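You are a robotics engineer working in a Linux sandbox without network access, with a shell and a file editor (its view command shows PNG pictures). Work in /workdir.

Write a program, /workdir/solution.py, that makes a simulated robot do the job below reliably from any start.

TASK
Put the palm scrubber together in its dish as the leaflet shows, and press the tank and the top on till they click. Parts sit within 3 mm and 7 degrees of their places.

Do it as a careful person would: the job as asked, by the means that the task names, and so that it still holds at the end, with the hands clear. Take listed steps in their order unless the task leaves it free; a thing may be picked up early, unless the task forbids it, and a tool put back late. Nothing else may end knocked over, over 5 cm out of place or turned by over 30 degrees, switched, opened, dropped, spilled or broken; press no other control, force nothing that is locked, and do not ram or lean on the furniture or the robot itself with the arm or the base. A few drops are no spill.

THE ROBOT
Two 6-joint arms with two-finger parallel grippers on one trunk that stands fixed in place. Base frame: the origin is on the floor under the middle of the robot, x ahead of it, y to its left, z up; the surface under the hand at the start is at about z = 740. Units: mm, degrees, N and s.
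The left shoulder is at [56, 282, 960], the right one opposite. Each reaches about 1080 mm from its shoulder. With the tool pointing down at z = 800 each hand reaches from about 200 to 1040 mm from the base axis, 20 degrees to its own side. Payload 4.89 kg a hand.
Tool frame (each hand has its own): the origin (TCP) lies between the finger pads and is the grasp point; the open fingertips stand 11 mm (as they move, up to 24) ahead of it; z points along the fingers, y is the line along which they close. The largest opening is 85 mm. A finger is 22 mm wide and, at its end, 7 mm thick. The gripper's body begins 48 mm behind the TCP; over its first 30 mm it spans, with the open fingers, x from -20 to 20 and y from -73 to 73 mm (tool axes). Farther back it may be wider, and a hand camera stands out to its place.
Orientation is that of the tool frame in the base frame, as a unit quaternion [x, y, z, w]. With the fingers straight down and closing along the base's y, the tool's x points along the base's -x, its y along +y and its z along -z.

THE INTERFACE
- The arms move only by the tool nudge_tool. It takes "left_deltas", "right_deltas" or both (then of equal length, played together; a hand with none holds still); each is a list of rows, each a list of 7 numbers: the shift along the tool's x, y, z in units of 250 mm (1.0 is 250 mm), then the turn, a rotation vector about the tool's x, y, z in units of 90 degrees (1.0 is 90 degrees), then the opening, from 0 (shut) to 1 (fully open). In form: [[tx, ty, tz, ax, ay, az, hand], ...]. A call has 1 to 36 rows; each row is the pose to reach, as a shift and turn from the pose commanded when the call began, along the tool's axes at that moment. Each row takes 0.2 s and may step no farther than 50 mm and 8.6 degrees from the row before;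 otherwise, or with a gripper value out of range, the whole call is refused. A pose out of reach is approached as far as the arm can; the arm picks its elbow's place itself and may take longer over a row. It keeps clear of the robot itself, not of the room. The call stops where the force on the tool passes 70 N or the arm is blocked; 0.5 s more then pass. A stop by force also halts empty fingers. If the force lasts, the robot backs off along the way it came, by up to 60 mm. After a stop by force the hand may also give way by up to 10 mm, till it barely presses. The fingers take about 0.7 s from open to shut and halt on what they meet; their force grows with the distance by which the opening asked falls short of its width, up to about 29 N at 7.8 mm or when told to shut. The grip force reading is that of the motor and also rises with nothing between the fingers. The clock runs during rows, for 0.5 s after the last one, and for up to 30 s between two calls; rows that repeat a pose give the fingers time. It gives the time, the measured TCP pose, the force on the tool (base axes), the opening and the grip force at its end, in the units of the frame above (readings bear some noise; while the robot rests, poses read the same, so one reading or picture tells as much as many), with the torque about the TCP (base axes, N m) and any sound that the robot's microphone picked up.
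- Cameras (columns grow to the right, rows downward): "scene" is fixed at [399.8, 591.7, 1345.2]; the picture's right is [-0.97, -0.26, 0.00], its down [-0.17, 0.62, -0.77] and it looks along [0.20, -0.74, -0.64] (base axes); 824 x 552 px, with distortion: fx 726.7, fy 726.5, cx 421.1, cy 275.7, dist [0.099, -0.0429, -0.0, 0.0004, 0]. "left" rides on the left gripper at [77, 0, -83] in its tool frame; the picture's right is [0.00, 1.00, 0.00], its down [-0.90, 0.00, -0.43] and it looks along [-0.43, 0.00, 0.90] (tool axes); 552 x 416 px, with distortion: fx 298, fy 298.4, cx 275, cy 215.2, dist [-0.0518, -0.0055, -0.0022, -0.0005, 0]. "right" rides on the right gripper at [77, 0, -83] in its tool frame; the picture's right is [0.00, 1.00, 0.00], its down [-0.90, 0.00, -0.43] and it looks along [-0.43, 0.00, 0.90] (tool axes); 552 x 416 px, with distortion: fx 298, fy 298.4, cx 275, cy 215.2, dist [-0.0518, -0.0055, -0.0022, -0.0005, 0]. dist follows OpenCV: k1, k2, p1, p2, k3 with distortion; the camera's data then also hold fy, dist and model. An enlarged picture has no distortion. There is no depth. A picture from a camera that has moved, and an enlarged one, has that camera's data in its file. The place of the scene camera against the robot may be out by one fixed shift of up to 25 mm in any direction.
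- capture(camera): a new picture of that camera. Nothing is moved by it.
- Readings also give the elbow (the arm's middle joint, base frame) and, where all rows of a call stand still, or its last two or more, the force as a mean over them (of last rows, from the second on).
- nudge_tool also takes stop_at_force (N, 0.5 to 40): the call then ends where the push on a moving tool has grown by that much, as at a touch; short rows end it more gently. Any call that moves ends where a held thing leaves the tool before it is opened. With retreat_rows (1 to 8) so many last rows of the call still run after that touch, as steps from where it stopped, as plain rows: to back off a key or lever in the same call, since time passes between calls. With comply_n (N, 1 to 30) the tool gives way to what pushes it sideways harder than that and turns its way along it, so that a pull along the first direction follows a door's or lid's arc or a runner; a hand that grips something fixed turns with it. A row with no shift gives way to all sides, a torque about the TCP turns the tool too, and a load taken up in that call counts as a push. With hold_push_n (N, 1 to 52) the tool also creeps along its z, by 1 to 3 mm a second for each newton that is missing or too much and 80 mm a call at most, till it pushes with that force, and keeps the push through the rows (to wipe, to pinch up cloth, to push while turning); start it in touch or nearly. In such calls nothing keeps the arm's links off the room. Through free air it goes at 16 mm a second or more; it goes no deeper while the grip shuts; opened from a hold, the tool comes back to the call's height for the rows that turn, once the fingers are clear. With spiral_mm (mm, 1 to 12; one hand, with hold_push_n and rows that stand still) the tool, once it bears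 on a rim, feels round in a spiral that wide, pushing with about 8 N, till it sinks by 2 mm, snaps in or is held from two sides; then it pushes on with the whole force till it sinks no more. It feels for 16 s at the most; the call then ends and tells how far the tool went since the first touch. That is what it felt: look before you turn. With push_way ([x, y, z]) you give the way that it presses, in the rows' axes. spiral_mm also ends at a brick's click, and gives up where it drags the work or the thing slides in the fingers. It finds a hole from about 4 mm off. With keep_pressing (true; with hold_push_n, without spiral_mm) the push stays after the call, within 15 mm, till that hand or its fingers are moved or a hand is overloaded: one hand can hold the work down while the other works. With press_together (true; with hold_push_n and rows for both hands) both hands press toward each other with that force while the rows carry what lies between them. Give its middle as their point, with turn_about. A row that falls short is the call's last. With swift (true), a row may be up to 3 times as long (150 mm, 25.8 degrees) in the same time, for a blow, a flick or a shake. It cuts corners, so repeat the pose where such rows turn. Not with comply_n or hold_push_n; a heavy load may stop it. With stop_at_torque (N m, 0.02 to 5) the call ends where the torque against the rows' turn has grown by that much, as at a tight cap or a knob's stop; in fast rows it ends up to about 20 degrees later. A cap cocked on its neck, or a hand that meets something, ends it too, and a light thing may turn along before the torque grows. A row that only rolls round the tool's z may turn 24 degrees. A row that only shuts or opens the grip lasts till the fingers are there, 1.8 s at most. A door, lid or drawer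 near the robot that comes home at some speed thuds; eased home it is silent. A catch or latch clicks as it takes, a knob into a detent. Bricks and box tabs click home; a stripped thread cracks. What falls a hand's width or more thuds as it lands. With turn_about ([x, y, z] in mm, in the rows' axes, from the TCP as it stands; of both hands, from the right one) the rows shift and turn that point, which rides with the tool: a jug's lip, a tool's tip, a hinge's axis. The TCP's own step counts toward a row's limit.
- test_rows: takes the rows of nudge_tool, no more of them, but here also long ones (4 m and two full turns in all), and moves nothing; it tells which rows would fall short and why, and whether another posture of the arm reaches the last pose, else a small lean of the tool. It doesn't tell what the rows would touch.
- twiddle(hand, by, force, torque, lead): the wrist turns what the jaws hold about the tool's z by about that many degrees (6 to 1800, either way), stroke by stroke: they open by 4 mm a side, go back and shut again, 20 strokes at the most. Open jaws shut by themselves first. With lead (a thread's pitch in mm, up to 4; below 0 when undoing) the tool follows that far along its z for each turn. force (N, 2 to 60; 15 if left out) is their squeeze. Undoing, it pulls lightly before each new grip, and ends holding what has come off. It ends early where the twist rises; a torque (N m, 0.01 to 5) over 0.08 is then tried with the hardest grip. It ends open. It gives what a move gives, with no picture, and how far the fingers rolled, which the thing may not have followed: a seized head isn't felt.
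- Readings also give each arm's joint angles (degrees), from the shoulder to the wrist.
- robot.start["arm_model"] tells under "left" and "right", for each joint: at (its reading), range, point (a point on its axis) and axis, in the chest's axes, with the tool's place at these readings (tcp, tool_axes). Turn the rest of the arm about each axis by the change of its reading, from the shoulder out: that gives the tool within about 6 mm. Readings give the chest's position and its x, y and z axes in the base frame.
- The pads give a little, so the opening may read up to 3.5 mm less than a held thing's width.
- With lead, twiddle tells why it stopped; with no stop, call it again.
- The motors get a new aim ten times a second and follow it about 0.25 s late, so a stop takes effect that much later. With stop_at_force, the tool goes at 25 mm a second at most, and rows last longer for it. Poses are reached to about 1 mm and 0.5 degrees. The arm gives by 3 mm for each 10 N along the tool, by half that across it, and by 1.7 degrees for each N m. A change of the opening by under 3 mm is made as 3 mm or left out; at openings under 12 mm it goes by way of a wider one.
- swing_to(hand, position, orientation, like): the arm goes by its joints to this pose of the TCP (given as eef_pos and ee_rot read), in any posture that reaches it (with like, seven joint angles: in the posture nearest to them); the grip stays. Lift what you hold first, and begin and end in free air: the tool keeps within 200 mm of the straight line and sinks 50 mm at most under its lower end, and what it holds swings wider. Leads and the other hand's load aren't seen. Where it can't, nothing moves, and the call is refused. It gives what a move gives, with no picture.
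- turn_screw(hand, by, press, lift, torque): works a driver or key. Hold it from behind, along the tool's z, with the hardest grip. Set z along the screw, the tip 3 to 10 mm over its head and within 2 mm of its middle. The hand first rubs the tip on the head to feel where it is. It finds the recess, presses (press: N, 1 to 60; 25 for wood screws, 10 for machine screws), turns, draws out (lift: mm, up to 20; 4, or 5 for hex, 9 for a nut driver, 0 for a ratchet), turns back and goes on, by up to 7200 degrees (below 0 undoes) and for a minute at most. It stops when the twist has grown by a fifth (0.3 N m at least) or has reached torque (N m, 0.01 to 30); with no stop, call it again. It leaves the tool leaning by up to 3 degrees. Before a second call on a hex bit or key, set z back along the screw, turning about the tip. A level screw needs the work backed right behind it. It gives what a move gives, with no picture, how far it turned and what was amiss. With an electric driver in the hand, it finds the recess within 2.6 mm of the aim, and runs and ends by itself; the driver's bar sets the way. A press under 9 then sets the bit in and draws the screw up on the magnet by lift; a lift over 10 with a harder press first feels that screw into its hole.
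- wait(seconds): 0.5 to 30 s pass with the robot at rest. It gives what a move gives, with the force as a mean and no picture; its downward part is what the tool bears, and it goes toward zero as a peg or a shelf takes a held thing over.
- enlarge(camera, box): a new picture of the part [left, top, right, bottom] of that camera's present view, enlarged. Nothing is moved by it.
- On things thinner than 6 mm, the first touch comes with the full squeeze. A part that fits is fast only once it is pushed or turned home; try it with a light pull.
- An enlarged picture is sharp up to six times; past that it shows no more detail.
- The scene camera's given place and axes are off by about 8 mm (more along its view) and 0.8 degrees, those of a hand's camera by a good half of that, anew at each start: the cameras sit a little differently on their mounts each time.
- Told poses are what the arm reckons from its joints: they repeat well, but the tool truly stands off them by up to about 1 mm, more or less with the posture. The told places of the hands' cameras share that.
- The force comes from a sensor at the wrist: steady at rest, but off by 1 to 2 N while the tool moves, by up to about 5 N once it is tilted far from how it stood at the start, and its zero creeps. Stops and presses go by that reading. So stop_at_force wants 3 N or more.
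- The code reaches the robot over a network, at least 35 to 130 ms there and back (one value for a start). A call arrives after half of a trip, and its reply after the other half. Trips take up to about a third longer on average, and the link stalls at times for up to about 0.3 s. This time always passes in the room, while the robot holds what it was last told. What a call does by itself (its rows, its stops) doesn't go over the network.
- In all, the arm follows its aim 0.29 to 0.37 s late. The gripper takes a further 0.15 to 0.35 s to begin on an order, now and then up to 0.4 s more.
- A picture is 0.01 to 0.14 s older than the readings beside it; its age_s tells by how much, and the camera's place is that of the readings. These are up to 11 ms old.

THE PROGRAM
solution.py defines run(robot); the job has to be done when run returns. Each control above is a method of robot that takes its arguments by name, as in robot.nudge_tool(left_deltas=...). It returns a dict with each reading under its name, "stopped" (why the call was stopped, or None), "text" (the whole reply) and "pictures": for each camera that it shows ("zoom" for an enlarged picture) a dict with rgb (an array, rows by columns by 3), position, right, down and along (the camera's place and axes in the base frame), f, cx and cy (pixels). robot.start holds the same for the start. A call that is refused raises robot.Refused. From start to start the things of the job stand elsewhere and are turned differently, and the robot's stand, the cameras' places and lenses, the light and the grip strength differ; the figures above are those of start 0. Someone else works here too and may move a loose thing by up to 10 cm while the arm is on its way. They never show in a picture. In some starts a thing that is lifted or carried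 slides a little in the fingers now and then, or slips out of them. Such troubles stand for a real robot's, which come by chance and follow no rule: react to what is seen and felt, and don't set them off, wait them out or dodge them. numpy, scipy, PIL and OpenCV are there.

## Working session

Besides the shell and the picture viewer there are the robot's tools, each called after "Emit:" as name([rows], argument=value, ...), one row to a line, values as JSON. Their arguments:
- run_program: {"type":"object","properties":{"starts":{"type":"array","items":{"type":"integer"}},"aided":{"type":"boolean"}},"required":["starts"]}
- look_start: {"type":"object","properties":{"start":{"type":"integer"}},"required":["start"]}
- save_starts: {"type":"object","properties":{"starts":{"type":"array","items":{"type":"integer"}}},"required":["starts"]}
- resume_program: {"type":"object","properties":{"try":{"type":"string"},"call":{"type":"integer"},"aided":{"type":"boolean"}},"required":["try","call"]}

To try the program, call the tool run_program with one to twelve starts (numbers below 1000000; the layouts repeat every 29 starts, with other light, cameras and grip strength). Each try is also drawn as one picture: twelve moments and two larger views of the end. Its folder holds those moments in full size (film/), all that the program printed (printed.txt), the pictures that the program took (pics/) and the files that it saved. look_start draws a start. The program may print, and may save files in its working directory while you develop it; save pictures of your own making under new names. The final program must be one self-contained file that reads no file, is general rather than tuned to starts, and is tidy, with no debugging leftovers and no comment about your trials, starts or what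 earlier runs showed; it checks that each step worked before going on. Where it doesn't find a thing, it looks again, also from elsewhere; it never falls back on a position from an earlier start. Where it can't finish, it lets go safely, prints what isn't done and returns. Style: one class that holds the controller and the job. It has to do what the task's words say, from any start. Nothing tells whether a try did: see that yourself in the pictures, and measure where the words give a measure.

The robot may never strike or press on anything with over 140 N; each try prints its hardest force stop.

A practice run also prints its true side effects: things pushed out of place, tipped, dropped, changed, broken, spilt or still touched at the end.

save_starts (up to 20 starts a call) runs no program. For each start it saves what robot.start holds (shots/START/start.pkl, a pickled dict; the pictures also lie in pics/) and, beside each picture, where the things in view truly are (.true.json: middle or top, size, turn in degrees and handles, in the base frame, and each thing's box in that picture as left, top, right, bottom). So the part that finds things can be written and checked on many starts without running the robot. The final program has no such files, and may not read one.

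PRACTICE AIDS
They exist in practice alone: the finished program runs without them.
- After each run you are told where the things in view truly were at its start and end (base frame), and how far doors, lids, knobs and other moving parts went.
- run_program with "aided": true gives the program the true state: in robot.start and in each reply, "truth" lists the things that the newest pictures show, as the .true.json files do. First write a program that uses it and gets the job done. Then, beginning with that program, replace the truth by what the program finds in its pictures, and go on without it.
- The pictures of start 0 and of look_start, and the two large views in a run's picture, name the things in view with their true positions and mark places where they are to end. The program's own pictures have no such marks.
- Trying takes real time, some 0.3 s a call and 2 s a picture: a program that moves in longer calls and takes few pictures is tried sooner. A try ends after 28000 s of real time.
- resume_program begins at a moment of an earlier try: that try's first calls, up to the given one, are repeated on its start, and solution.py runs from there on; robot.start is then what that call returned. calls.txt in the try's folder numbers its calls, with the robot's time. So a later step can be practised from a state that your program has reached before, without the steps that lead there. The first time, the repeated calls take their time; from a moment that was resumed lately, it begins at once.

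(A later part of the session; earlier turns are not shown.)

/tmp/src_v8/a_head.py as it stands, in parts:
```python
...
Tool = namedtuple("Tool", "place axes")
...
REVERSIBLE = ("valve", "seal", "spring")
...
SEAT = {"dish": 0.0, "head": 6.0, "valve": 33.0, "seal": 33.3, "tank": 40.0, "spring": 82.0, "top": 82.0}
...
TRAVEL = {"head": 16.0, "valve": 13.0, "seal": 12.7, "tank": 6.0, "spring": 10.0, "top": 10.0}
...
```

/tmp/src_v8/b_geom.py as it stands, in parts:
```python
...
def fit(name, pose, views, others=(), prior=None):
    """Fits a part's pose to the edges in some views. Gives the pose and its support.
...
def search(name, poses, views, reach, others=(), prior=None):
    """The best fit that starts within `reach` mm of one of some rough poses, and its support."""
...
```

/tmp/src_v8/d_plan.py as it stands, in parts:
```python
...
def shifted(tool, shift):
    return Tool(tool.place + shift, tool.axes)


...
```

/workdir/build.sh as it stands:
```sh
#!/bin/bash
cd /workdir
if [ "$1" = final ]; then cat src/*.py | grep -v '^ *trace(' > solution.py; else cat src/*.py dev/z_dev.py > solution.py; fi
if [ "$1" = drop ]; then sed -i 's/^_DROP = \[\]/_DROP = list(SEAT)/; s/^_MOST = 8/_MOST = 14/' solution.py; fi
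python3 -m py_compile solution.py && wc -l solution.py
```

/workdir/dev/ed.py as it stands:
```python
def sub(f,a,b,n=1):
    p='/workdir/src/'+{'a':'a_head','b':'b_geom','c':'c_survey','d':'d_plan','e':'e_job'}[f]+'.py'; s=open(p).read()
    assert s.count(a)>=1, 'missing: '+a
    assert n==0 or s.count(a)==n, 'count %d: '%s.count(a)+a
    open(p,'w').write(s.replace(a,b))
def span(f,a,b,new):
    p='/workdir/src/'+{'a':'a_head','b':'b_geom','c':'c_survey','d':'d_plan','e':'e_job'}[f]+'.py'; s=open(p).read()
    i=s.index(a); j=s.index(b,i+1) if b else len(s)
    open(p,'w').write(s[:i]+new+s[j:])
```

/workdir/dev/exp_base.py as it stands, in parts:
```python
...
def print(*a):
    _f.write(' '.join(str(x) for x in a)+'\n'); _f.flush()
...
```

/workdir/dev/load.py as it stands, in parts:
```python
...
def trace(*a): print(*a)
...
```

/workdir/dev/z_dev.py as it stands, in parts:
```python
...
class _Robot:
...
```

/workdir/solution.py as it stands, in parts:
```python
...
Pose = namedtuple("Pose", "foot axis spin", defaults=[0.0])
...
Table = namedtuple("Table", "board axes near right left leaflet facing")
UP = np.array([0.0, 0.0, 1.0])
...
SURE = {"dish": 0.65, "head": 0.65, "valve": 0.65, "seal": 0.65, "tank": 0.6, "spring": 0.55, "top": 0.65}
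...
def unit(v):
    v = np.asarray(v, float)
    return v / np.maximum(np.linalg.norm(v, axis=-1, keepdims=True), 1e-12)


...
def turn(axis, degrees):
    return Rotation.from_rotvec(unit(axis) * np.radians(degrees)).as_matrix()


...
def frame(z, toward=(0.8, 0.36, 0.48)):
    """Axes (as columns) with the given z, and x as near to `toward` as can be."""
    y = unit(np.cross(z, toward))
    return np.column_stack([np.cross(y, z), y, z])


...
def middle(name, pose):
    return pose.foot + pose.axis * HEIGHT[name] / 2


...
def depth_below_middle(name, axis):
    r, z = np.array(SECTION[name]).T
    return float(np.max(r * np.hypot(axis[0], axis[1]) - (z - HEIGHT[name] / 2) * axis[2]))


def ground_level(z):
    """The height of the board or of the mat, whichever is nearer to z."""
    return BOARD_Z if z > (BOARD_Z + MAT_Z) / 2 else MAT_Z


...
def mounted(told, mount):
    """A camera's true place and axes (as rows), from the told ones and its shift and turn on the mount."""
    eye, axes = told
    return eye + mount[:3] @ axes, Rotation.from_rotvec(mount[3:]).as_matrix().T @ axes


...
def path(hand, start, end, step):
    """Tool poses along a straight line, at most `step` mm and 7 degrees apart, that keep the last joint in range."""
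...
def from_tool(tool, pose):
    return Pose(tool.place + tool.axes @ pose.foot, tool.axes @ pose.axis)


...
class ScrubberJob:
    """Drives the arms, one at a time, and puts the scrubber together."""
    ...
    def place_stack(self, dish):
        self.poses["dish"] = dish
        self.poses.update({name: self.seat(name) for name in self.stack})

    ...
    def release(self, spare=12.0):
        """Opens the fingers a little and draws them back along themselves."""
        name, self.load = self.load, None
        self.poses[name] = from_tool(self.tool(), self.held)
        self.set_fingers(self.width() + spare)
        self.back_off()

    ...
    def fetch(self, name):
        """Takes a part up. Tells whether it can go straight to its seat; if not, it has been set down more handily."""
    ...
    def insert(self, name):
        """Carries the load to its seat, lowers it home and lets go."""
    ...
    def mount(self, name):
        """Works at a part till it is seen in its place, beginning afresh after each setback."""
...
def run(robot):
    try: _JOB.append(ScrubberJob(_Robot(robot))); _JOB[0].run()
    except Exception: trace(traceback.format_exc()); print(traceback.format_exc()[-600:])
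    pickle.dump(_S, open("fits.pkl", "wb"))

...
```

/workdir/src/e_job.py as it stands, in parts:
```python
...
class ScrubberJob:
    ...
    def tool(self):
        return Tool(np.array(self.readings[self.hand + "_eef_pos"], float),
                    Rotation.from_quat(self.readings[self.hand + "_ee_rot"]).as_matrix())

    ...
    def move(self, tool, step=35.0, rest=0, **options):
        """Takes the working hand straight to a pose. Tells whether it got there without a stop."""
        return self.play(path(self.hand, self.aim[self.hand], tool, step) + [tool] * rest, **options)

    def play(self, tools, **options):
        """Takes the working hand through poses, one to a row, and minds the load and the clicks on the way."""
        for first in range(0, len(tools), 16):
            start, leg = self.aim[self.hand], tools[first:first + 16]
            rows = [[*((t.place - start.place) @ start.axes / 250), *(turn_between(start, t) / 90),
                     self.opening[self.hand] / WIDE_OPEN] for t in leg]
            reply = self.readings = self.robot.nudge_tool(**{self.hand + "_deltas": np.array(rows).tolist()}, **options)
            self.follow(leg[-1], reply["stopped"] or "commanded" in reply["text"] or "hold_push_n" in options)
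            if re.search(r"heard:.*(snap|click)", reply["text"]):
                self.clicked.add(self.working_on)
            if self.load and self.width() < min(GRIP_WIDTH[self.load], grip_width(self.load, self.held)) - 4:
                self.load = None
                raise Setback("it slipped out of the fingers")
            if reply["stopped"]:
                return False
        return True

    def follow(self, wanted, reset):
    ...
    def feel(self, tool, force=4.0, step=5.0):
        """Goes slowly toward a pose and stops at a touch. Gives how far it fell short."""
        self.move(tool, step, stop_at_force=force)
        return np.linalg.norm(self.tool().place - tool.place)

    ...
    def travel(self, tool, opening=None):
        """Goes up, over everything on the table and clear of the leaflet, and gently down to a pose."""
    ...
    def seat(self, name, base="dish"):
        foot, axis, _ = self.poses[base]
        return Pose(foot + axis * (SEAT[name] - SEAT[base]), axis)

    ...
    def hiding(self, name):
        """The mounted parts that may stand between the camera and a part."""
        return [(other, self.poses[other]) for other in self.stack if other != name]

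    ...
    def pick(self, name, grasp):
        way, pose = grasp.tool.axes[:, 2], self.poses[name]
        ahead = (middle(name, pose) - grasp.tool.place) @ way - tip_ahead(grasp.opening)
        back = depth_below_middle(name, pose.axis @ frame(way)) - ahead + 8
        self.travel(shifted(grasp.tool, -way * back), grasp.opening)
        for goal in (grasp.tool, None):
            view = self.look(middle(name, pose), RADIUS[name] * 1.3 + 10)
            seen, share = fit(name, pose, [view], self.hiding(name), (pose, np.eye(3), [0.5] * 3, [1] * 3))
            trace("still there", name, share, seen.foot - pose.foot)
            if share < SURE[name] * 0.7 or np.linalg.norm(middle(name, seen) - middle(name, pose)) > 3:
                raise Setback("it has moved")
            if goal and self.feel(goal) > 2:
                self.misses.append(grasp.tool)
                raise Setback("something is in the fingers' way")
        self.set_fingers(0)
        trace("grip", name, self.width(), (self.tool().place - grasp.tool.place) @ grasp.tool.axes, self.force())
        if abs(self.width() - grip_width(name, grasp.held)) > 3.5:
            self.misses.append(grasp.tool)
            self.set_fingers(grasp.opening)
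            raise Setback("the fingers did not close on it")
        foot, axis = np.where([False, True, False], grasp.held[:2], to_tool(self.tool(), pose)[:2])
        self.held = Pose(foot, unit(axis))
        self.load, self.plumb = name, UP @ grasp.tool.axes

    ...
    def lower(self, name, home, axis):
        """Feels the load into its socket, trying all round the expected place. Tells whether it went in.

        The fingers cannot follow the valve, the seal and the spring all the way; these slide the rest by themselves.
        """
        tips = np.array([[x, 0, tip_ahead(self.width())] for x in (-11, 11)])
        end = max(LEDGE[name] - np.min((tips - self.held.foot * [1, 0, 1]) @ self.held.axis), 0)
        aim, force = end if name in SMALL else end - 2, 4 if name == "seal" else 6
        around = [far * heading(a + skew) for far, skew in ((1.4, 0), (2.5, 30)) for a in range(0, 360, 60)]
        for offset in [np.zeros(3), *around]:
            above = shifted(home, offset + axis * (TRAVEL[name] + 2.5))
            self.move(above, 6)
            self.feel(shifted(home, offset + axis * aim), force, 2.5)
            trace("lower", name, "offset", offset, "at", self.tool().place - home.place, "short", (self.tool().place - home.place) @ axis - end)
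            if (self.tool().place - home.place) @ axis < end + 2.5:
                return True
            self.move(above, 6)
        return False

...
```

Emit:
resume_program(try="058_start256", call=136, aided=true)

```text
start 256: the program ran to its end; ended at 228 s after 18 calls; force stops 0; side effects: none; picture: runs/061_start256/film.png
truly, at the start (base frame, mm): scrubber dish middle [691.0, -110.0, 764.0], turned 25.0 degrees; bristle head middle [794.0, 61.0, 773.0], turned -130.0 degrees; soap valve middle [809.0, -107.0, 764.0], turned -30.0 degrees; tank seal middle [700.0, 90.0, 756.0], turned -147.0 degrees; pump spring middle [779.0, -256.0, 763.0], turned 45.0 degrees; soap tank middle [845.0, -42.0, 779.0], turned 119.0 degrees; pump top middle [641.0, -212.0, 764.0], turned 148.0 degrees; tray divider middle [725.0, -317.0, 766.0], turned 0.0 degrees; cloth tray middle [755.0, -480.0, 760.0], turned -90.0 degrees; striped glass cloth middle [647.0, 255.0, 750.0], its own corners [[751.0, 356.0, 745.0], [590.0, 382.0, 741.0], [554.0, 141.0, 741.0], [742.0, 142.0, 743.0]], 55% lying open; lemon curd jar middle [635.0, -710.0, 766.0], turned -90.0 degrees
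truly, at the end (base frame, mm): scrubber dish middle [691.0, -110.0, 764.0], turned 25.0 degrees; bristle head middle [692.0, -110.0, 779.0], turned -146.0 degrees; soap valve middle [691.0, -110.0, 797.0], turned -33.0 degrees; tank seal middle [692.0, -110.0, 789.0], turned -158.0 degrees; pump spring middle [779.0, -256.0, 763.0], turned 45.0 degrees; soap tank middle [845.0, -42.0, 779.0], turned 119.0 degrees; pump top middle [641.0, -212.0, 764.0], turned 148.0 degrees; small grey board middle [761.0, -79.0, 747.0], turned -95.0 degrees; tray divider middle [725.0, -317.0, 766.0], turned 0.0 degrees; scrubber leaflet middle [1028.0, -86.0, 874.0], turned -89.0 degrees; striped glass cloth middle [647.0, 255.0, 750.0], its own corners [[751.0, 356.0, 745.0], [590.0, 382.0, 741.0], [554.0, 141.0, 741.0], [742.0, 142.0, 743.0]], 55% lying open; cloth tray middle [755.0, -480.0, 760.0], turned -90.0 degrees; checked tea towel middle [857.0, 252.0, 754.0], its own corners [[904.0, 288.0, 748.0], [801.0, 364.0, 726.0], [754.0, 135.0, 748.0], [967.0, 158.0, 741.0]], 37% lying open
start [ 690.8 -111.3  845.2] [ 0.  -0.1 -0.3] {'dish': ([691.0, -110.0, 764.0], 0), 'head': ([692.0, -110.0, 779.0], 0), 'seal': ([691.0, -112.0, 798.0], 21)}
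[0.7  0.71 0.  ]
above [ 682.3 -119.   836.8] [0.4 0.1 0.4] {'dish': ([691.0, -110.0, 764.0], 0), 'head': ([692.0, -110.0, 779.0], 0), 'seal': ([691.0, -112.0, 798.0], 21)}
diag [ 685.1 -116.8  835. ] [-0.1 -0.2 -0.2] {'dish': ([691.0, -110.0, 764.0], 0), 'head': ([692.0, -110.0, 779.0], 0), 'seal': ([691.0, -112.0, 798.0], 21)}
diag [ 687.7 -114.8  833.2] [ 0.4  0.  -0.1] {'dish': ([691.0, -110.0, 764.0], 0), 'head': ([692.0, -110.0, 779.0], 0), 'seal': ([691.0, -112.0, 798.0], 21)}
diag [ 689.  -112.7  831.4] [ 0.5 -0.5 -0.3] {'dish': ([691.0, -110.0, 764.0], 0), 'head': ([692.0, -110.0, 779.0], 0), 'seal': ([691.0, -111.0, 798.0], 19)}
diag [ 692.  -110.6  829.9] [ 0.  -0.7  0.4] {'dish': ([691.0, -110.0, 764.0], 0), 'head': ([692.0, -110.0, 780.0], 1), 'seal': ([692.0, -110.0, 797.0], 17)}
felt [ 691.2 -111.3  815.5] [ 0.5 -0.2  1.3] {'dish': ([691.0, -110.0, 764.0], 0), 'head': ([692.0, -110.0, 779.0], 0), 'seal': ([692.0, -110.0, 789.0], 0)}
off [ 690.9 -111.2  855.3] [ 0.2  0.  -0.5] {'dish': ([691.0, -110.0, 764.0], 0), 'head': ([692.0, -110.0, 779.0], 0), 'seal': ([692.0, -110.0, 789.0], 0)}
```

```bash
cd /workdir; python3 - <<'E'
import glob,re,numpy as np
np.set_printoptions(precision=1,suppress=True,linewidth=200)
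allv=[]
for f in sorted(glob.glob('runs/0[3-5]*/out.txt')):
    hand=None; d={}; cal={}
    for l in open(f):
        m=re.search(r'grasp \w+ \w+ (left|right)',l)
        if m: hand=m.group(1)
        m=re.search(r'calibration (\w+) (\w+) \[(.*?)\] \[(.*?)\] \[(.*?)\]',l)
        if m: cal[m.group(1)]=(m.group(2),len(m.group(5).split()))
        m=re.search(r'still there (\w+) ([\d.]+) \[(.*?)\]',l)
        if m and float(m.group(2))>0.8 and m.group(1)!='spring':
            d.setdefault(hand,[]).append(list(map(float,m.group(3).split())))
    for h,v in d.items():
        if len(v)>=2 and h in cal:
            v=np.array(v); allv.append((np.median(v,0),np.linalg.norm(v,axis=1).max(),f[5:-8],h,cal[h]))
M=np.array([a[0] for a in allv]); print(len(M),'mean',M.mean(0),'sd',M.std(0))
for a in sorted(allv,key=lambda a:-a[1])[:14]: print(a)
for n in (5,6,7,8):
    z=[a[0][2] for a in allv if a[4][1]==n]
    if z: print(n,len(z),np.mean(z).round(2),np.std(z).round(2))
E
```

```text
72 mean [-0.2 -0.   0.7] sd [0.3 0.3 0.5]
(array([-0.6, -0.1,  1.5]), np.float64(2.669026039588224), '058_start255', 'right', ('dish', 6))
(array([ 0.2, -0.2,  1.5]), np.float64(2.6085436549921877), '041_start122', 'left', ('dish', 8))
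(array([-0.7,  0.7,  1.2]), np.float64(2.551568145278507), '055_start1067', 'right', ('dish', 6))
(array([-0.3,  0.5,  1.7]), np.float64(2.5223203603031874), '033_start114', 'right', ('dish', 7))
(array([-0.2, -0.1,  1.3]), np.float64(2.3368782595591067), '055_start1048', 'left', ('dish', 8))
(array([-0.6,  0.1,  1.4]), np.float64(2.333623791445399), '051_start1021', 'left', ('dish', 8))
(array([-1.4, -1. ,  1.5]), np.float64(2.3269937687926885), '058_start256', 'left', ('dish', 6))
(array([-0.2,  0.2,  2. ]), np.float64(2.2417850030723288), '031_start114', 'right', ('dish', 7))
(array([ 0.3, -1.1,  1.2]), np.float64(2.1775444886385213), '058_start259', 'right', ('dish', 6))
(array([-0.6, -0.1,  1.7]), np.float64(2.1601388844238696), '041_start119', 'left', ('dish', 7))
(array([-0.2, -0.1,  1. ]), np.float64(2.081249624624591), '049_start214', 'right', ('dish', 8))
(array([-0.5,  0.3,  1.1]), np.float64(2.0415925156602626), '055_start1046', 'left', ('dish', 8))
(array([-0.4, -0.3,  0.9]), np.float64(2.0377193133500993), '030_start55', 'right', ('dish', 8))
(array([-0.2, -0.4,  1. ]), np.float64(2.0335682924357372), '051_start1069', 'right', ('dish', 8))
6 12 0.7 0.62
7 7 1.21 0.68
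8 53 0.7 0.43
```

```bash
cd /workdir; ./build.sh final >/dev/null; cp solution.py /tmp/sol_cur.py; cat > dev/t31.py <<'E'
import sys,glob,re,pickle,numpy as np
sys.path.insert(0,'/tmp')
from sol_cur import *
np.set_printoptions(precision=2,suppress=True,linewidth=200)
out=[]
for f in sorted(glob.glob('runs/0[45]*/out.txt')):
    try: S=pickle.load(open(f.replace('out.txt','fits.pkl'),'rb'))
    except Exception: continue
    hand=None; d={}; cal={}
    for l in open(f):
        m=re.search(r'grasp \w+ \w+ (left|right)',l)
        if m: hand=m.group(1)
        m=re.search(r's(\d+) calibration (\w+) (\w+) \[(.*?)\] \[(.*?)\] \[(.*?)\]',l)
        if m: cal[m.group(2)]=(int(m.group(1)),m.group(3))
        m=re.search(r'still there (\w+) ([\d.]+) \[(.*?)\]',l)
        if m and float(m.group(2))>0.8 and m.group(1)!='spring':
            d.setdefault(hand,[]).append(list(map(float,m.group(3).split())))
    for h,(i,name) in cal.items():
        if len(d.get(h,[]))<2: continue
        rec=[]
        while S[i]['name']==name and S[i].get('reach')==28:
            s=S[i]; v=s['views'][0]; p=Pose(*s['result'][0])
            if s['result'][1]>SURE[name]+0.1:
                rec.append((v['told'],v['axes']@(middle(name,p)-v['eye']),v['axes']@p.axis,middle(name,p),p.axis))
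            i-=1
        if len(rec)>=6: out.append((f[5:-8],h,name,rec,np.median(d[h],0)))
pickle.dump(out,open('/tmp/cal.pkl','wb')); print(len(out))
E
python3 dev/t31.py; cat > dev/t32.py <<'E'
import sys,pickle,numpy as np
sys.path.insert(0,'/tmp')
from sol_cur import *
np.set_printoptions(precision=2,suppress=True,linewidth=200)
R=[]
for run,h,name,rec,bias in pickle.load(open('/tmp/cal.pkl','rb')):
    def misfits(x):
        rows=[]
        for told,centre,axis,_,_ in rec:
            eye,axes=mounted(told,x[:6])
            shift=(axes@(x[6:9]-eye)-centre*(1+x[11])*[1,1,1+x[12]])@frame(unit(centre))
            tilt=np.degrees(axes@unit([x[9],x[10],1])-axis)[:2]
            rows.append(np.concatenate([shift/[0.15,0.15,0.4],tilt/0.4]))
        return np.array(rows)
    def wp(x,level,sf):
        rest=[] if level is None else [(x[8]-depth_below_middle(name,unit([x[9],x[10],1]))-level)/0.2]
        return np.concatenate([misfits(x).ravel(),x[:3]/5,x[3:6]/0.01,[x[11]/0.01,x[12]/sf],rest])
    res=[]
    for sf in (1e-5,0.01):
        b=np.concatenate([np.zeros(6),rec[0][3],rec[0][4][:2],[0,0]])
        b=least_squares(wp,b,x_scale='jac',args=[None,sf]).x
        bot=b[8]-depth_below_middle(name,unit([b[9],b[10],1]))
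        r=least_squares(wp,b,x_scale='jac',args=[ground_level(bot),sf]); res.append(r)
    R.append([2*res[0].cost,2*res[1].cost,res[0].x[11]*100,res[1].x[11]*100,res[1].x[12]*100,bias[2],res[0].x[2],res[1].x[2]])
    if bias[2]>1.1 or bias[2]<0.1: print(run,h,len(rec),np.array(R[-1]))
R=np.array(R); print(R.mean(0),R.std(0)); print(np.corrcoef(R.T)[5])
E
python3 dev/t32.py
```

```text
53
041_start117 left 7 [19.25 18.51  0.48  0.44  0.48  1.46  4.16  3.11]
041_start117 right 6 [11.48 11.42  0.39  0.38  0.13 -0.08  4.2   3.91]
041_start119 left 7 [18.41 18.37  0.71  0.72 -0.11  1.74  7.62  7.86]
041_start120 right 6 [16.15 16.1   0.48  0.46  0.13 -0.01 10.69 10.42]
041_start122 left 8 [23.79 23.43  0.45  0.48 -0.33  1.48 -0.43  0.27]
041_start124 right 8 [13.75 13.75  0.31  0.31  0.01 -0.11 -7.5  -7.51]
041_start126 right 8 [15.25 15.02  0.12  0.09  0.26 -0.07  9.55  8.99]
051_start1012 right 8 [21.08 20.26  0.06  0.11 -0.5  -0.14 -9.18 -8.08]
051_start1014 left 8 [26.85 26.85  0.44  0.44  0.01  1.39  6.34  6.33]
051_start1021 left 8 [13.81 13.52  0.39  0.42 -0.3   1.36 -0.65 -0.02]
051_start1038 right 6 [11.34 11.12  0.51  0.54 -0.27  0.07 -9.53 -8.94]
053_start1040 right 8 [17.92 17.89  0.09  0.08  0.1   0.07 -0.2  -0.43]
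055_start1044 right 7 [16.96 16.41  0.47  0.51 -0.44  0.02 -8.48 -7.48]
055_start1046 left 8 [16.44 16.23  0.28  0.26  0.27  1.13 -3.97 -4.55]
055_start1048 left 8 [23.87 21.83  0.61  0.69 -0.8   1.28 -0.64  1.12]
055_start1048 right 6 [17.21 17.05  0.43  0.45 -0.22 -0.32 -6.35 -5.84]
055_start1067 right 6 [ 9.04  8.93  0.88  0.9  -0.19  1.25 -1.79 -1.37]
055_start1067 left 8 [40.32 38.03  0.5   0.42  0.85  1.35  4.51  2.67]
058_start255 right 6 [34.92 34.8   0.81  0.83 -0.21  1.53 -3.38 -2.92]
058_start255 left 8 [41.23 41.13  0.4   0.38  0.18  1.29  7.07  6.69]
058_start256 left 6 [38.71 37.88  0.63  0.67 -0.51  1.49 -9.34 -8.23]
058_start259 right 8 [108.53 107.99   0.47   0.44   0.41   1.25  -1.61  -2.52]
058_start259 left 8 [44.31 41.82  0.8   0.88 -0.92  1.24  0.19  2.17]
[21.1  20.73  0.36  0.36  0.02  0.73 -1.12 -1.15] [15.16 15.01  0.19  0.21  0.34  0.53  5.55  5.19]
[ 0.32  0.31  0.5   0.46 -0.03  1.    0.18  0.2 ]
```

```bash
cd /workdir; cat > dev/t33.py <<'E'
import sys,glob,re,pickle,numpy as np
sys.path.insert(0,'/tmp')
from sol_cur import *
np.set_printoptions(precision=2,suppress=True,linewidth=200)
rows=[]
for f in sorted(glob.glob('runs/0[345]*/out.txt')):
    try: S=pickle.load(open(f.replace('out.txt','fits.pkl'),'rb'))
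    except Exception: continue
    L=open(f).read().split('\n')
    for a,b,c in zip(L,L[1:],L[2:]):
        m=re.search(r's(\d+) load (\w+) choice (\d)',b); k=re.search(r's(\d+) socket (\w+) .*ERR \[(.*?)\]',a)
        if not(m and k and 'ERR' in b): continue
        i=int(m.group(1)); name=m.group(2); ch=int(m.group(3))
        tri=S[i-2:i+1]; v=tri[0]['views'][0]; axes=v['tool'][1]
        T=[t for kk,t in tri[0]['T'].items() if kk.endswith(name)][0]['centre']
        exp=middle(name,Pose(*tri[0]['poses'][0])); mids=[middle(name,Pose(*s['result'][0])) for s in tri]
        se=np.array(list(map(float,k.group(3).split())))
        p=mids[ch]; ray=v['eye']-p; pin=p-ray*(p[2]-exp[2])/ray[2]
        sh=re.search(r'short (\S+)',c)
        rows.append((name,ch,(p-T-se)@axes,(pin-T-se)@axes,(mids[0]-T-se)@axes,(p-exp)@axes,(np.array(T)-exp)@axes,float(sh.group(1)) if sh else np.nan,f))
pickle.dump(rows,open('/tmp/loads.pkl','wb'))
for name in SEAT:
  for ch in (0,1,2):
    r=[x for x in rows if x[0]==name and x[1]==ch and abs(x[5][2])<3]
    if r:
        print(name,ch,len(r),*['%s %s±%s'%(t,np.mean([x[j] for x in r],0),np.std([x[j] for x in r],0)) for t,j in(('now',2),('pin',3))])
for x in rows:
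    if np.linalg.norm(x[6])>2.2 or abs(x[5][2])>=3: print(x[0],x[1],'seen',x[5],'true',x[6],x[7],x[8][5:-8])
E
python3 dev/t33.py
```

```text
head 0 13 now [ 0.06 -0.07  0.55]±[0.48 0.29 0.57] pin [ 0.04 -0.07  0.58]±[0.48 0.29 0.58]
head 1 37 now [0.31 0.01 0.1 ]±[0.43 0.41 0.53] pin [-0.69  0.01  1.45]±[0.74 0.42 0.93]
valve 0 39 now [-0.87 -0.01  1.21]±[0.52 0.48 0.5 ] pin [-0.88 -0.01  1.22]±[0.52 0.48 0.5 ]
valve 1 10 now [-0.22  0.25  0.08]±[0.51 0.51 0.65] pin [-1.42  0.26  1.73]±[0.4  0.54 0.56]
seal 0 42 now [-0.33  0.    0.8 ]±[0.51 0.49 0.8 ] pin [-0.31  0.01  0.76]±[0.5  0.48 0.82]
seal 1 3 now [-0.16 -0.25  0.18]±[0.33 0.43 0.07] pin [-1.62 -0.59  2.14]±[0.15 0.46 0.6 ]
tank 0 23 now [-0.19  0.12  0.77]±[0.53 0.43 0.56] pin [-0.21  0.12  0.79]±[0.53 0.43 0.58]
tank 1 22 now [ 0.22 -0.02  0.03]±[0.37 0.48 0.65] pin [-0.66 -0.03  1.16]±[1.06 0.47 1.13]
spring 0 46 now [-0.74 -0.11  1.5 ]±[0.58 0.47 0.61] pin [-0.74 -0.11  1.5 ]±[0.58 0.47 0.61]
top 0 29 now [-0.62 -0.23  0.04]±[1.89 0.78 2.52] pin [-0.63 -0.23  0.06]±[1.89 0.78 2.52]
top 1 15 now [ 0.09 -0.03 -0.69]±[0.49 0.42 1.68] pin [-1.04 -0.03  0.68]±[0.76 0.42 2.41]
valve 1 seen [ 1.91 -0.43 -4.54] true [-0.27 -0.6  -1.56] nan 030_start55
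seal 0 seen [-0.37  0.9  -0.18] true [-2.11 -0.39 -1.05] -0.36 031_start106
tank 1 seen [-0.15  0.45  2.19] true [ 1.29 -0.46  2.49] 0.51 032_start100
top 0 seen [-1.37 -3.26 -0.  ] true [10.32  0.06 13.39] nan 032_start100
top 1 seen [ 0.02  0.6  -6.44] true [ 1.53 -0.07 -6.2 ] -0.31 032_start100
top 2 seen [14.66 -0.33 10.75] true [14.14 -0.14 12.14] nan 033_start114
top 1 seen [-0.29  0.46 -3.13] true [-0.3   0.58 -3.5 ] 0.44 041_start118
spring 0 seen [-2.12  0.2   0.05] true [ 0.68 -0.04 -2.52] 3.7 041_start122
valve 0 seen [-0.55 -0.88  0.  ] true [-2.17 -0.06 -0.39] 0.62 051_start1012
tank 0 seen [-0.6  -1.15  0.01] true [-1.81 -0.77 -1.1 ] 0.38 051_start1012
head 1 seen [1.   0.65 2.78] true [-0.12 -0.01  4.4 ] 0.9 051_start1014
tank 2 seen [-8.3  -0.24 11.1 ] true [-8.   -0.71 11.3 ] nan 055_start1046
tank 2 seen [-7.76 -0.54 11.78] true [-7.41  0.26 12.67] nan 055_start1048
tank 1 seen [ 3.26  0.66 10.2 ] true [ 3.82  0.37 10.8 ] nan 055_start1070
top 1 seen [-1.04  0.5   1.64] true [ 0.29 -0.1   8.15] -2.82 055_start1070
seal 0 seen [-0.17  0.93  0.01] true [-1.13  1.28  2.23] -0.89 058_start255
top 1 seen [13.33  0.7  10.21] true [13.56 -0.1  12.54] nan 058_start255
```

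```bash
cd /workdir; cat dev/ed.py; python3 - <<'E'
exec(open('dev/ed.py').read())
sub('e','''            seen, share = fit(name, pose, [view], self.hiding(name), (pose, np.eye(3), [0.5] * 3, [1] * 3))
''','''            seen, share = search(name, [pose], [view], 4, self.hiding(name), (pose, np.eye(3), [0.5] * 3, [1] * 3))
''')
sub('e','np.linalg.norm(middle(name, seen) - middle(name, pose)) > 3:','np.linalg.norm(middle(name, seen) - middle(name, pose)) > 5:')
span('e','''        for offset in [np.zeros(3), *around]:''','''        return False

    def press''','''        rim = TRAVEL[name]
        for offset in [np.zeros(3), *around, np.zeros(3)]:
            above = shifted(home, offset + axis * (TRAVEL[name] + 2.5))
            self.move(above, 6)
            self.feel(shifted(home, offset + axis * aim), force, 2.5)
            height = (self.tool().place - home.place) @ axis
            trace("lower", name, "offset", offset, "at", self.tool().place - home.place, "short", height - end)
            if height < max(end + 2.5, rim - max((TRAVEL[name] - end) / 2, 3)):
                return True
            rim = max(rim, height)
            self.move(above, 6)
''')
E
sed -n '/def lower/,/def steady_dish/p' src/e_job.py
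```

```text
def sub(f,a,b,n=1):
    p='/workdir/src/'+{'a':'a_head','b':'b_geom','c':'c_survey','d':'d_plan','e':'e_job'}[f]+'.py'; s=open(p).read()
    assert s.count(a)>=1, 'missing: '+a
    assert n==0 or s.count(a)==n, 'count %d: '%s.count(a)+a
    open(p,'w').write(s.replace(a,b))
def span(f,a,b,new):
    p='/workdir/src/'+{'a':'a_head','b':'b_geom','c':'c_survey','d':'d_plan','e':'e_job'}[f]+'.py'; s=open(p).read()
    i=s.index(a); j=s.index(b,i+1) if b else len(s)
    open(p,'w').write(s[:i]+new+s[j:])
    def lower(self, name, home, axis):
        """Feels the load into its socket, trying all round the expected place. Tells whether it went in.

        The fingers cannot follow the valve, the seal and the spring all the way; these slide the rest by themselves.
        """
        tips = np.array([[x, 0, tip_ahead(self.width())] for x in (-11, 11)])
        end = max(LEDGE[name] - np.min((tips - self.held.foot * [1, 0, 1]) @ self.held.axis), 0)
        aim, force = end if name in SMALL else end - 2, 4 if name == "seal" else 6
        around = [far * heading(a + skew) for far, skew in ((1.4, 0), (2.5, 30)) for a in range(0, 360, 60)]
        rim = TRAVEL[name]
        for offset in [np.zeros(3), *around, np.zeros(3)]:
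            above = shifted(home, offset + axis * (TRAVEL[name] + 2.5))
            self.move(above, 6)
            self.feel(shifted(home, offset + axis * aim), force, 2.5)
            height = (self.tool().place - home.place) @ axis
            trace("lower", name, "offset", offset, "at", self.tool().place - home.place, "short", height - end)
            if height < max(end + 2.5, rim - max((TRAVEL[name] - end) / 2, 3)):
                return True
            rim = max(rim, height)
            self.move(above, 6)
        return False

    def press(self, name):
        """Pushes a part that has entered its socket down with the fingertips."""
        opening = {"head": 16, "valve": 0, "seal": 37, "tank": 20, "spring": 6, "top": 0}[name]
        seat = self.seat(name)
        under = Pose(np.array([0, 0, tip_ahead(opening) + HEIGHT[name]]), -UP)
        _, home = best_tool(self.hand, under, seat, opening, self.table, self.others(name, *self.stack))
        if not home:
            raise Setback("the hand cannot get at its seat")
        lean = np.cross(seat.axis, self.poses[name].axis)
        if np.linalg.norm(lean) > 0.04:
            home = Tool(home.place, frame(-seat.axis, lean * np.sign(lean @ home.axes[:, 0])))
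        self.travel(shifted(home, seat.axis * 28), opening)
        self.feel(shifted(home, seat.axis * -2), 8, 2.5)
        trace("press", name, self.tool().place - home.place, self.force())
        if name in CLICKING:
            self.move(self.aim[self.hand], rest=8, hold_push_n=32)
        self.back_off()

    def steady_dish(self):
```

```bash
cd /workdir; grep -h " lower " runs/0[345]*/out.txt | awk '{n=$5; s=$NF; k=n" "(s<-1.5?"<-1.5":s<1.5?"-1.5..1.5":s<2.5?"1.5..2.5":s<3.5?"2.5..3.5":s<4.5?"3.5..4.5":s<5.5?"4.5..5.5":s<7.5?"5.5..7.5":">7.5"); c[k]++} END{for(k in c) print k,c[k]}' | sort; grep -H " lower " runs/0[345]*/out.txt | awk '$NF>2.3' | sed -E 's/ +/ /g; s/runs.//; s/.out.txt//' | cut -c1-120 | head -70
```

```text
head -1.5..1.5 46
head 1.5..2.5 1
seal -1.5..1.5 42
seal 1.5..2.5 1
seal <-1.5 2
spring -1.5..1.5 43
spring 2.5..3.5 1
spring 3.5..4.5 23
spring 4.5..5.5 1
spring >7.5 28
tank -1.5..1.5 42
tank 1.5..2.5 2
top -1.5..1.5 36
top 1.5..2.5 6
top 2.5..3.5 1
top 5.5..7.5 3
top <-1.5 1
top >7.5 20
valve -1.5..1.5 47
033_start103: 375 c242 s130 lower spring offset [0. 0. 0.] at [ 0.92 -0.04 15.43] short 11.87
033_start103: 378 c245 s130 lower spring offset [1.4 0. 0. ] at [ 1.12 -0.44 13.93] short 10.37
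033_start103: 381 c248 s130 lower spring offset [0.7 1.21 0. ] at [ 0.92 1.06 12.03] short 8.47
033_start103: 384 c251 s130 lower spring offset [-0.7 1.21 0. ] at [-0.48 1.36 12.03] short 8.47
033_start103: 387 c254 s130 lower spring offset [-1.4 0. 0. ] at [-1.08 -0.24 11.83] short 8.27
033_start103: 391 c257 s130 lower spring offset [-0.7 -1.21 0. ] at [-0.78 -1.64 11.73] short 8.17
033_start103: 394 c260 s130 lower spring offset [ 0.7 -1.21 0. ] at [ 0.62 -1.24 11.83] short 8.27
033_start103: 397 c263 s130 lower spring offset [2.17 1.25 0. ] at [ 2.82 1.86 11.93] short 8.37
033_start103: 400 c266 s130 lower spring offset [0. 2.5 0. ] at [ 0.02 2.26 11.83] short 8.27
033_start103: 403 c269 s130 lower spring offset [-2.17 1.25 0. ] at [-1.88 0.66 11.83] short 8.27
033_start103: 406 c272 s130 lower spring offset [-2.17 -1.25 0. ] at [-1.98 -1.24 11.93] short 8.37
033_start103: 410 c275 s130 lower spring offset [-0. -2.5 0. ] at [-0.18 -2.04 11.93] short 8.37
033_start103: 413 c278 s130 lower spring offset [ 2.17 -1.25 0. ] at [ 2.42 -1.74 11.93] short 8.37
033_start114: 447 c301 s169 lower spring offset [0. 0. 0.] at [ 0.12 -0.14 6.98] short 3.55
033_start115: 336 c225 s123 lower spring offset [0. 0. 0.] at [ 0.62 0.13 15.49] short 11.91
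033_start115: 339 c228 s123 lower spring offset [1.4 0. 0. ] at [ 0.62 -0.07 14.99] short 11.41
033_start115: 342 c231 s123 lower spring offset [0.7 1.21 0. ] at [1.32 0.93 7.49] short 3.91
033_start115: 346 c234 s123 lower spring offset [-0.7 1.21 0. ] at [-0.38 1.73 7.59] short 4.01
033_start115: 349 c237 s123 lower spring offset [-1.4 0. 0. ] at [-1.48 -0.17 7.59] short 4.01
033_start115: 353 c240 s123 lower spring offset [-0.7 -1.21 0. ] at [-0.28 -1.47 7.69] short 4.11
033_start115: 356 c243 s123 lower spring offset [ 0.7 -1.21 0. ] at [ 1.22 -1.37 7.29] short 3.71
033_start115: 360 c246 s123 lower spring offset [2.17 1.25 0. ] at [2.22 1.83 7.59] short 4.01
033_start115: 363 c249 s123 lower spring offset [0. 2.5 0. ] at [0.32 2.13 7.39] short 3.81
033_start115: 366 c252 s123 lower spring offset [-2.17 1.25 0. ] at [-1.58 1.43 7.69] short 4.11
033_start115: 370 c255 s123 lower spring offset [-2.17 -1.25 0. ] at [-2.18 -1.57 7.39] short 3.81
033_start115: 373 c258 s123 lower spring offset [-0. -2.5 0. ] at [ 0.12 -2.27 7.49] short 3.91
033_start115: 377 c261 s123 lower spring offset [ 2.17 -1.25 0. ] at [ 2.52 -1.97 7.49] short 3.91
041_start116: 418 c269 s134 lower top offset [0. 0. 0.] at [0.12 0.43 7. ] short 7.00
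041_start116: 422 c272 s134 lower top offset [1.4 0. 0. ] at [1.02 0.13 7.6 ] short 7.60
041_start116: 425 c275 s134 lower top offset [0.7 1.21 0. ] at [1.12 1.33 7.9 ] short 7.90
041_start121: 246 c172 s100 lower spring offset [0. 0. 0.] at [-0.36 0.22 7.66] short 3.90
041_start122: 328 c227 s126 lower spring offset [0. 0. 0.] at [0.19 0.27 7.84] short 3.70
041_start122: 331 c230 s126 lower spring offset [1.4 0. 0. ] at [1.19 0.07 7.54] short 3.40
041_start122: 335 c233 s126 lower spring offset [0.7 1.21 0. ] at [0.99 1.27 7.84] short 3.70
041_start122: 338 c236 s126 lower spring offset [-0.7 1.21 0. ] at [-1.01 1.47 8.04] short 3.90
041_start122: 342 c239 s126 lower spring offset [-1.4 0. 0. ] at [-1.01 -0.33 7.94] short 3.80
041_start122: 345 c242 s126 lower spring offset [-0.7 -1.21 0. ] at [-0.21 -1.43 7.84] short 3.71
041_start122: 348 c245 s126 lower spring offset [ 0.7 -1.21 0. ] at [ 0.79 -0.73 7.94] short 3.80
041_start125: 234 c162 s99 lower spring offset [0. 0. 0.] at [-0.12 -0.38 7.82] short 4.13
051_start1021: 380 c247 s140 lower spring offset [0. 0. 0.] at [0.11 0.48 8.17] short 4.70
051_start1069: 375 c247 s150 lower top offset [0. 0. 0.] at [0.4 0.07 6.81] short 6.81
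051_start1069: 378 c250 s150 lower top offset [1.4 0. 0. ] at [1.4 0.27 7.41] short 7.41
051_start1069: 382 c253 s150 lower top offset [0.7 1.21 0. ] at [1.3 1.07 7.61] short 7.61
051_start1069: 386 c256 s150 lower top offset [-0.7 1.21 0. ] at [-0.2 1.27 2.41] short 2.41
055_start1053: 368 c237 s221 lower spring offset [0. 0. 0.] at [ 0.47 -0.32 16.09] short 12.55
055_start1053: 371 c240 s221 lower spring offset [1.4 0. 0. ] at [ 1.07 0.18 15.99] short 12.45
055_start1053: 374 c243 s221 lower spring offset [0.7 1.21 0. ] at [ 0.97 0.58 15.79] short 12.25
055_start1053: 377 c246 s221 lower spring offset [-0.7 1.21 0. ] at [-0.63 1.68 15.69] short 12.15
055_start1053: 380 c249 s221 lower spring offset [-1.4 0. 0. ] at [-0.93 0.28 15.39] short 11.85
055_start1053: 383 c252 s221 lower spring offset [-0.7 -1.21 0. ] at [-0.83 -1.32 15.59] short 12.05
055_start1053: 386 c255 s221 lower spring offset [ 0.7 -1.21 0. ] at [ 0.47 -1.12 15.19] short 11.65
055_start1053: 388 c258 s221 lower spring offset [2.17 1.25 0. ] at [ 3.17 1.18 14.89] short 11.35
055_start1053: 392 c261 s221 lower spring offset [0. 2.5 0. ] at [ 0.97 2.88 14.59] short 11.05
055_start1053: 395 c264 s221 lower spring offset [-2.17 1.25 0. ] at [-2.03 1.28 14.39] short 10.86
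055_start1053: 398 c267 s221 lower spring offset [-2.17 -1.25 0. ] at [-2.23 -0.72 14.59] short 11.06
055_start1053: 400 c270 s221 lower spring offset [-0. -2.5 0. ] at [-0.03 -2.42 14.79] short 11.25
055_start1053: 403 c273 s221 lower spring offset [ 2.17 -1.25 0. ] at [ 2.67 -1.72 14.89] short 11.35
055_start1067: 482 c291 s217 lower spring offset [0. 0. 0.] at [0.42 0.1 7.96] short 4.44
055_start1067: 485 c294 s217 lower spring offset [1.4 0. 0. ] at [ 1.72 -0.1 7.76] short 4.24
058_start255: 442 c280 s203 lower spring offset [0. 0. 0.] at [-0.06 -0.36 7.98] short 4.31
058_start255: 531 c334 s238 lower top offset [0. 0. 0.] at [0.22 0.11 2.82] short 2.82
058_start255: 534 c337 s238 lower top offset [1.4 0. 0. ] at [ 1.12 -0.19 10.02] short 10.02
058_start255: 538 c340 s238 lower top offset [0.7 1.21 0. ] at [ 0.92 1.71 10.82] short 10.82
058_start255: 541 c343 s238 lower top offset [-0.7 1.21 0. ] at [0.02 0.91 9.62] short 9.62
058_start255: 544 c346 s238 lower top offset [-1.4 0. 0. ] at [-1.18 -0.19 9.92] short 9.92
058_start255: 548 c349 s238 lower top offset [-0.7 -1.21 0. ] at [-1.18 -0.99 10.12] short 10.12
058_start255: 551 c352 s238 lower top offset [ 0.7 -1.21 0. ] at [ 0.52 -0.59 9.72] short 9.72
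058_start255: 554 c355 s238 lower top offset [2.17 1.25 0. ] at [ 2.32 0.71 11.32] short 11.32
058_start255: 557 c358 s238 lower top offset [0. 2.5 0. ] at [ 0.52 2.61 11.42] short 11.42
058_start255: 560 c361 s238 lower top offset [-2.17 1.25 0. ] at [-2.08 1.31 11.42] short 11.42
```

```bash
cd /workdir; python3 - <<'E'
exec(open('dev/ed.py').read())
sub('e','if height < max(end + 2.5, rim - max((TRAVEL[name] - end) / 2, 3)):','if height < (end + 2.5 if name in REVERSIBLE else rim - TRAVEL[name] / 2):')
span('e','''        lean = np.cross(seat.axis, self.poses[name].axis)''','''        self.feel(shifted(home, seat.axis * -2), 8, 2.5)''','''        lean, way = np.cross(seat.axis, self.poses[name].axis), [seat.axis * 28]
        if np.linalg.norm(lean) > 0.04:
            home = Tool(home.place, frame(-seat.axis, lean * np.sign(lean @ home.axes[:, 0])))
            if name == "seal":
                # Its high side rests on top of the head and has to be stroked outward, off the edge.
                outward = unit(np.cross(seat.axis, lean))
                way = [seat.axis * up + outward * out for up, out in ((28, -11), (20, -11), (12, 1.5))]
        self.travel(shifted(home, way[0]), opening)
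        for shift in way[1:]:
            self.feel(shifted(home, shift), 8, 2.5)
''')
E
sed -n '/def advance/,/def mount/p' src/e_job.py
```

```text
    def advance(self, name):
        """Looks at a part and does the next thing that it needs. Tells whether it was already in place."""
        if name == "dish":
            self.prepare()
            return True
        self.locate(name)
        if not self.dish_measured:
            self.locate("dish")
            return False
        aside, above, tilt = self.misplacement(name)
        trace("state", name, aside, above, tilt, self.clicked)
        pressed_home = name not in CLICKING or name in self.clicked or self.presses == 2
        if aside < 3 and -3.5 < above < 2.3 and tilt < 6 and pressed_home:
            self.stack.append(name)
            self.place_stack(self.poses["dish"])
            return True
        if aside < 4 and -3.5 < above < TRAVEL[name] + 2 and tilt < 25 and self.presses < 2:
            self.presses += 1
            self.press(name)
        elif self.fetch(name):
            self.presses = 0
            self.insert(name)
        return False

    def mount(self, name):
```

```bash
cd /workdir; python3 - <<'E'
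exec(open('dev/ed.py').read())
sub('e','''        if aside < 4 and -3.5 < above < TRAVEL[name] + 2 and tilt < 25 and self.presses < 2:
            self.presses += 1
            self.press(name)
        elif self.fetch(name):
            self.presses = 0
            self.insert(name)
''','''        entered = aside < (7 if name == "seal" else 4) and -3.5 < above < TRAVEL[name] + 2 and tilt < 30
        if entered and self.presses < 2:
            self.presses += 1
            self.press(name)
        else:
            self.presses = 0
            if self.fetch(name):
                self.insert(name)
''')
import pickle
S=pickle.load(open('runs/058_start256/fits.pkl','rb'))
print([s['result'] for s in S if s['name']=='table'][-1])
E
cat > dev/x_jam.py <<'E'

def run(robot):
    job = ScrubberJob(_Robot(robot)); job.hand = "right"; job.opening["right"] = 0
    job.mounts = {"right": np.array([-3.29, -1.45, -12.29, *np.radians([-0.05, 0.06, -0.78])])}
    job.table = Table(np.array([761.38, -79.2, 753.]), turn(UP, -5), 545.38, -301.2, 140.8, np.array([936.35, -76.15, 741.]), np.array([-1., 0, 0]))
    job.stack = ["dish", "head", "valve"]; job.place_stack(Pose(np.array([691., -111.6, 753.5]), UP)); job.dish_measured = True
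    job.load = "seal"; job.held = Pose(np.array([9.61, 20.6, 26.43]), unit([-0.42, 0, -0.91]))
    here = job.tool(); print(here.place, from_tool(here, job.held))
    down = 753.5 + 33.3 + 12 - from_tool(here, job.held).foot[2]
    job.move(shifted(here, OFFSET), 5)
    job.feel(shifted(here, OFFSET + UP * (down - 2)), 4, 2.5)
    job.release(3.6)
    try: job.mount("seal")
    except Exception as e: print(e)
    print(*[l[:110] for l in open("out.txt") if re.search("state|SETB|press|grasp", l)])
E
mk(){ cat src/*.py dev/z_dev.py dev/x_jam.py > solution.py; echo "OFFSET = np.array([$1, $2, 0.])" >> solution.py; }; mk -1 -2; declare -f mk > /tmp/mk.sh
```

```text
[array([761.37677646, -79.20093781, 753.        ]), array([[ 0.99670851,  0.08106875,  0.        ],
       [-0.08106875,  0.99670851,  0.        ],
       [ 0.        ,  0.        ,  1.        ]]), np.float64(545.376776464043), np.float64(-301.20093781246715), np.float64(140.79906218753288), array([936.35012312, -76.14676669, 741.        ]), array([-0.9998477 , -0.01745241, -0.        ])]
```

Emit:
resume_program(try="058_start256", call=127, aided=true)

```text
start 256: the program ran to its end; ended at 241 s after 29 calls; force stops 0; side effects: none; picture: runs/062_start256/film.png
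truly, at the start (base frame, mm): scrubber dish middle [691.0, -110.0, 764.0], turned 25.0 degrees; bristle head middle [794.0, 61.0, 773.0], turned -130.0 degrees; soap valve middle [809.0, -107.0, 764.0], turned -30.0 degrees; tank seal middle [700.0, 90.0, 756.0], turned -147.0 degrees; pump spring middle [779.0, -256.0, 763.0], turned 45.0 degrees; soap tank middle [845.0, -42.0, 779.0], turned 119.0 degrees; pump top middle [641.0, -212.0, 764.0], turned 148.0 degrees; tray divider middle [725.0, -317.0, 766.0], turned 0.0 degrees; cloth tray middle [755.0, -480.0, 760.0], turned -90.0 degrees; striped glass cloth middle [647.0, 255.0, 750.0], its own corners [[751.0, 356.0, 745.0], [590.0, 382.0, 741.0], [554.0, 141.0, 741.0], [742.0, 142.0, 743.0]], 55% lying open; lemon curd jar middle [635.0, -710.0, 766.0], turned -90.0 degrees
truly, at the end (base frame, mm): scrubber dish middle [691.0, -110.0, 764.0], turned 25.0 degrees; bristle head middle [692.0, -110.0, 779.0], turned -145.0 degrees; soap valve middle [692.0, -110.0, 797.0], turned -33.0 degrees; tank seal middle [692.0, -110.0, 789.0], turned -157.0 degrees; pump spring middle [779.0, -256.0, 763.0], turned 45.0 degrees; soap tank middle [845.0, -42.0, 779.0], turned 119.0 degrees; pump top middle [641.0, -212.0, 764.0], turned 148.0 degrees; small grey board middle [761.0, -79.0, 747.0], turned -95.0 degrees; tray divider middle [725.0, -317.0, 766.0], turned 0.0 degrees; scrubber leaflet middle [1028.0, -86.0, 874.0], turned -89.0 degrees; striped glass cloth middle [647.0, 255.0, 750.0], its own corners [[751.0, 356.0, 745.0], [590.0, 382.0, 741.0], [554.0, 141.0, 741.0], [742.0, 142.0, 743.0]], 55% lying open; checked tea towel middle [857.0, 252.0, 754.0], its own corners [[904.0, 288.0, 748.0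], [801.0, 364.0, 726.0], [754.0, 135.0, 748.0], [967.0, 158.0, 741.0]], 37% lying open
[ 694.6 -131.5  842.4] Pose(foot=array([ 691.64, -111.11,  814.28]), axis=array([0., 0., 1.]), spin=0.0)
  214 c8 s8 state seal 3.72 8.86 23.81 set()
   223 c12 s8 press seal [ 0.89  1.51 11.19] [ 0.1 -0.4  1.7]
   228 c17 s17 state seal 1.16 8.40 21.42 set()
   236 c21 s17 press seal [0.76 0.53 0.42] [-0.5 -0.3  5.1]
   241 c26 s26 state seal 0.69 -0.84 0.76 set()
```

```bash
cd /workdir; . /tmp/mk.sh; mk 5 3
```

```text
(no output)
```

Emit:
resume_program(try="058_start256", call=127, aided=true)

```text
start 256: the program ran to its end; ended at 289 s after 52 calls; force stops 0; side effects: none; picture: runs/063_start256/film.png
truly, at the start (base frame, mm): scrubber dish middle [691.0, -110.0, 764.0], turned 25.0 degrees; bristle head middle [794.0, 61.0, 773.0], turned -130.0 degrees; soap valve middle [809.0, -107.0, 764.0], turned -30.0 degrees; tank seal middle [700.0, 90.0, 756.0], turned -147.0 degrees; pump spring middle [779.0, -256.0, 763.0], turned 45.0 degrees; soap tank middle [845.0, -42.0, 779.0], turned 119.0 degrees; pump top middle [641.0, -212.0, 764.0], turned 148.0 degrees; tray divider middle [725.0, -317.0, 766.0], turned 0.0 degrees; cloth tray middle [755.0, -480.0, 760.0], turned -90.0 degrees; striped glass cloth middle [647.0, 255.0, 750.0], its own corners [[751.0, 356.0, 745.0], [590.0, 382.0, 741.0], [554.0, 141.0, 741.0], [742.0, 142.0, 743.0]], 55% lying open; lemon curd jar middle [635.0, -710.0, 766.0], turned -90.0 degrees
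truly, at the end (base frame, mm): scrubber dish middle [691.0, -110.0, 764.0], turned 25.0 degrees; bristle head middle [692.0, -110.0, 779.0], turned -147.0 degrees; soap valve middle [692.0, -110.0, 797.0], turned -34.0 degrees; tank seal middle [692.0, -110.0, 789.0], turned -160.0 degrees; pump spring middle [779.0, -256.0, 763.0], turned 45.0 degrees; soap tank middle [845.0, -42.0, 779.0], turned 119.0 degrees; pump top middle [640.0, -212.0, 764.0], turned 148.0 degrees; small grey board middle [761.0, -79.0, 747.0], turned -95.0 degrees; tray divider middle [725.0, -317.0, 766.0], turned 0.0 degrees; scrubber leaflet middle [1028.0, -86.0, 874.0], turned -89.0 degrees; striped glass cloth middle [647.0, 255.0, 750.0], its own corners [[751.0, 356.0, 745.0], [590.0, 382.0, 741.0], [554.0, 141.0, 741.0], [742.0, 142.0, 743.0]], 55% lying open; checked tea towel middle [857.0, 252.0, 754.0], its own corners [[904.0, 288.0, 748.0], [801.0, 364.0, 726.0], [754.0, 135.0, 748.0], [967.0, 158.0, 741.0]], 37% lying open
[ 694.6 -131.5  842.4] Pose(foot=array([ 691.64, -111.11,  814.28]), axis=array([0., 0., 1.]), spin=0.0)
Setback with the seal: the fingers cannot get at it.
  214 c8 s8 state seal 5.64 9.05 22.77 set()
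   226 c12 s8 press seal [0.06 0.04 1.54] [-0.2 -0.3  2. ]
   232 c17 s17 state seal 4.68 8.34 21.87 set()
   242 c21 s17 press seal [ 0.2  -0.02  1.62] [0.5 0.  2. ]
   248 c26 s26 state seal 4.22 8.09 21.61 set()
   248 c26 s26 SETBACK seal the fingers cannot get at it
   254 c31 s35 state seal 4.20 8.04 21.55 set()
   264 c35 s35 press seal [-1.33 -0.72 11.29] [-0.3 -0.2  1.1]
   271 c40 s44 state seal 1.49 5.43 12.56 set()
   282 c44 s44 press seal [-0.5   0.56 -0.27] [-0.2 -1.1  3.6]
   288 c49 s53 state seal 0.52 -0.48 0.35 set()
```

```bash
cd /workdir; . /tmp/mk.sh; mk -5 -2
```

```text
(no output)
```

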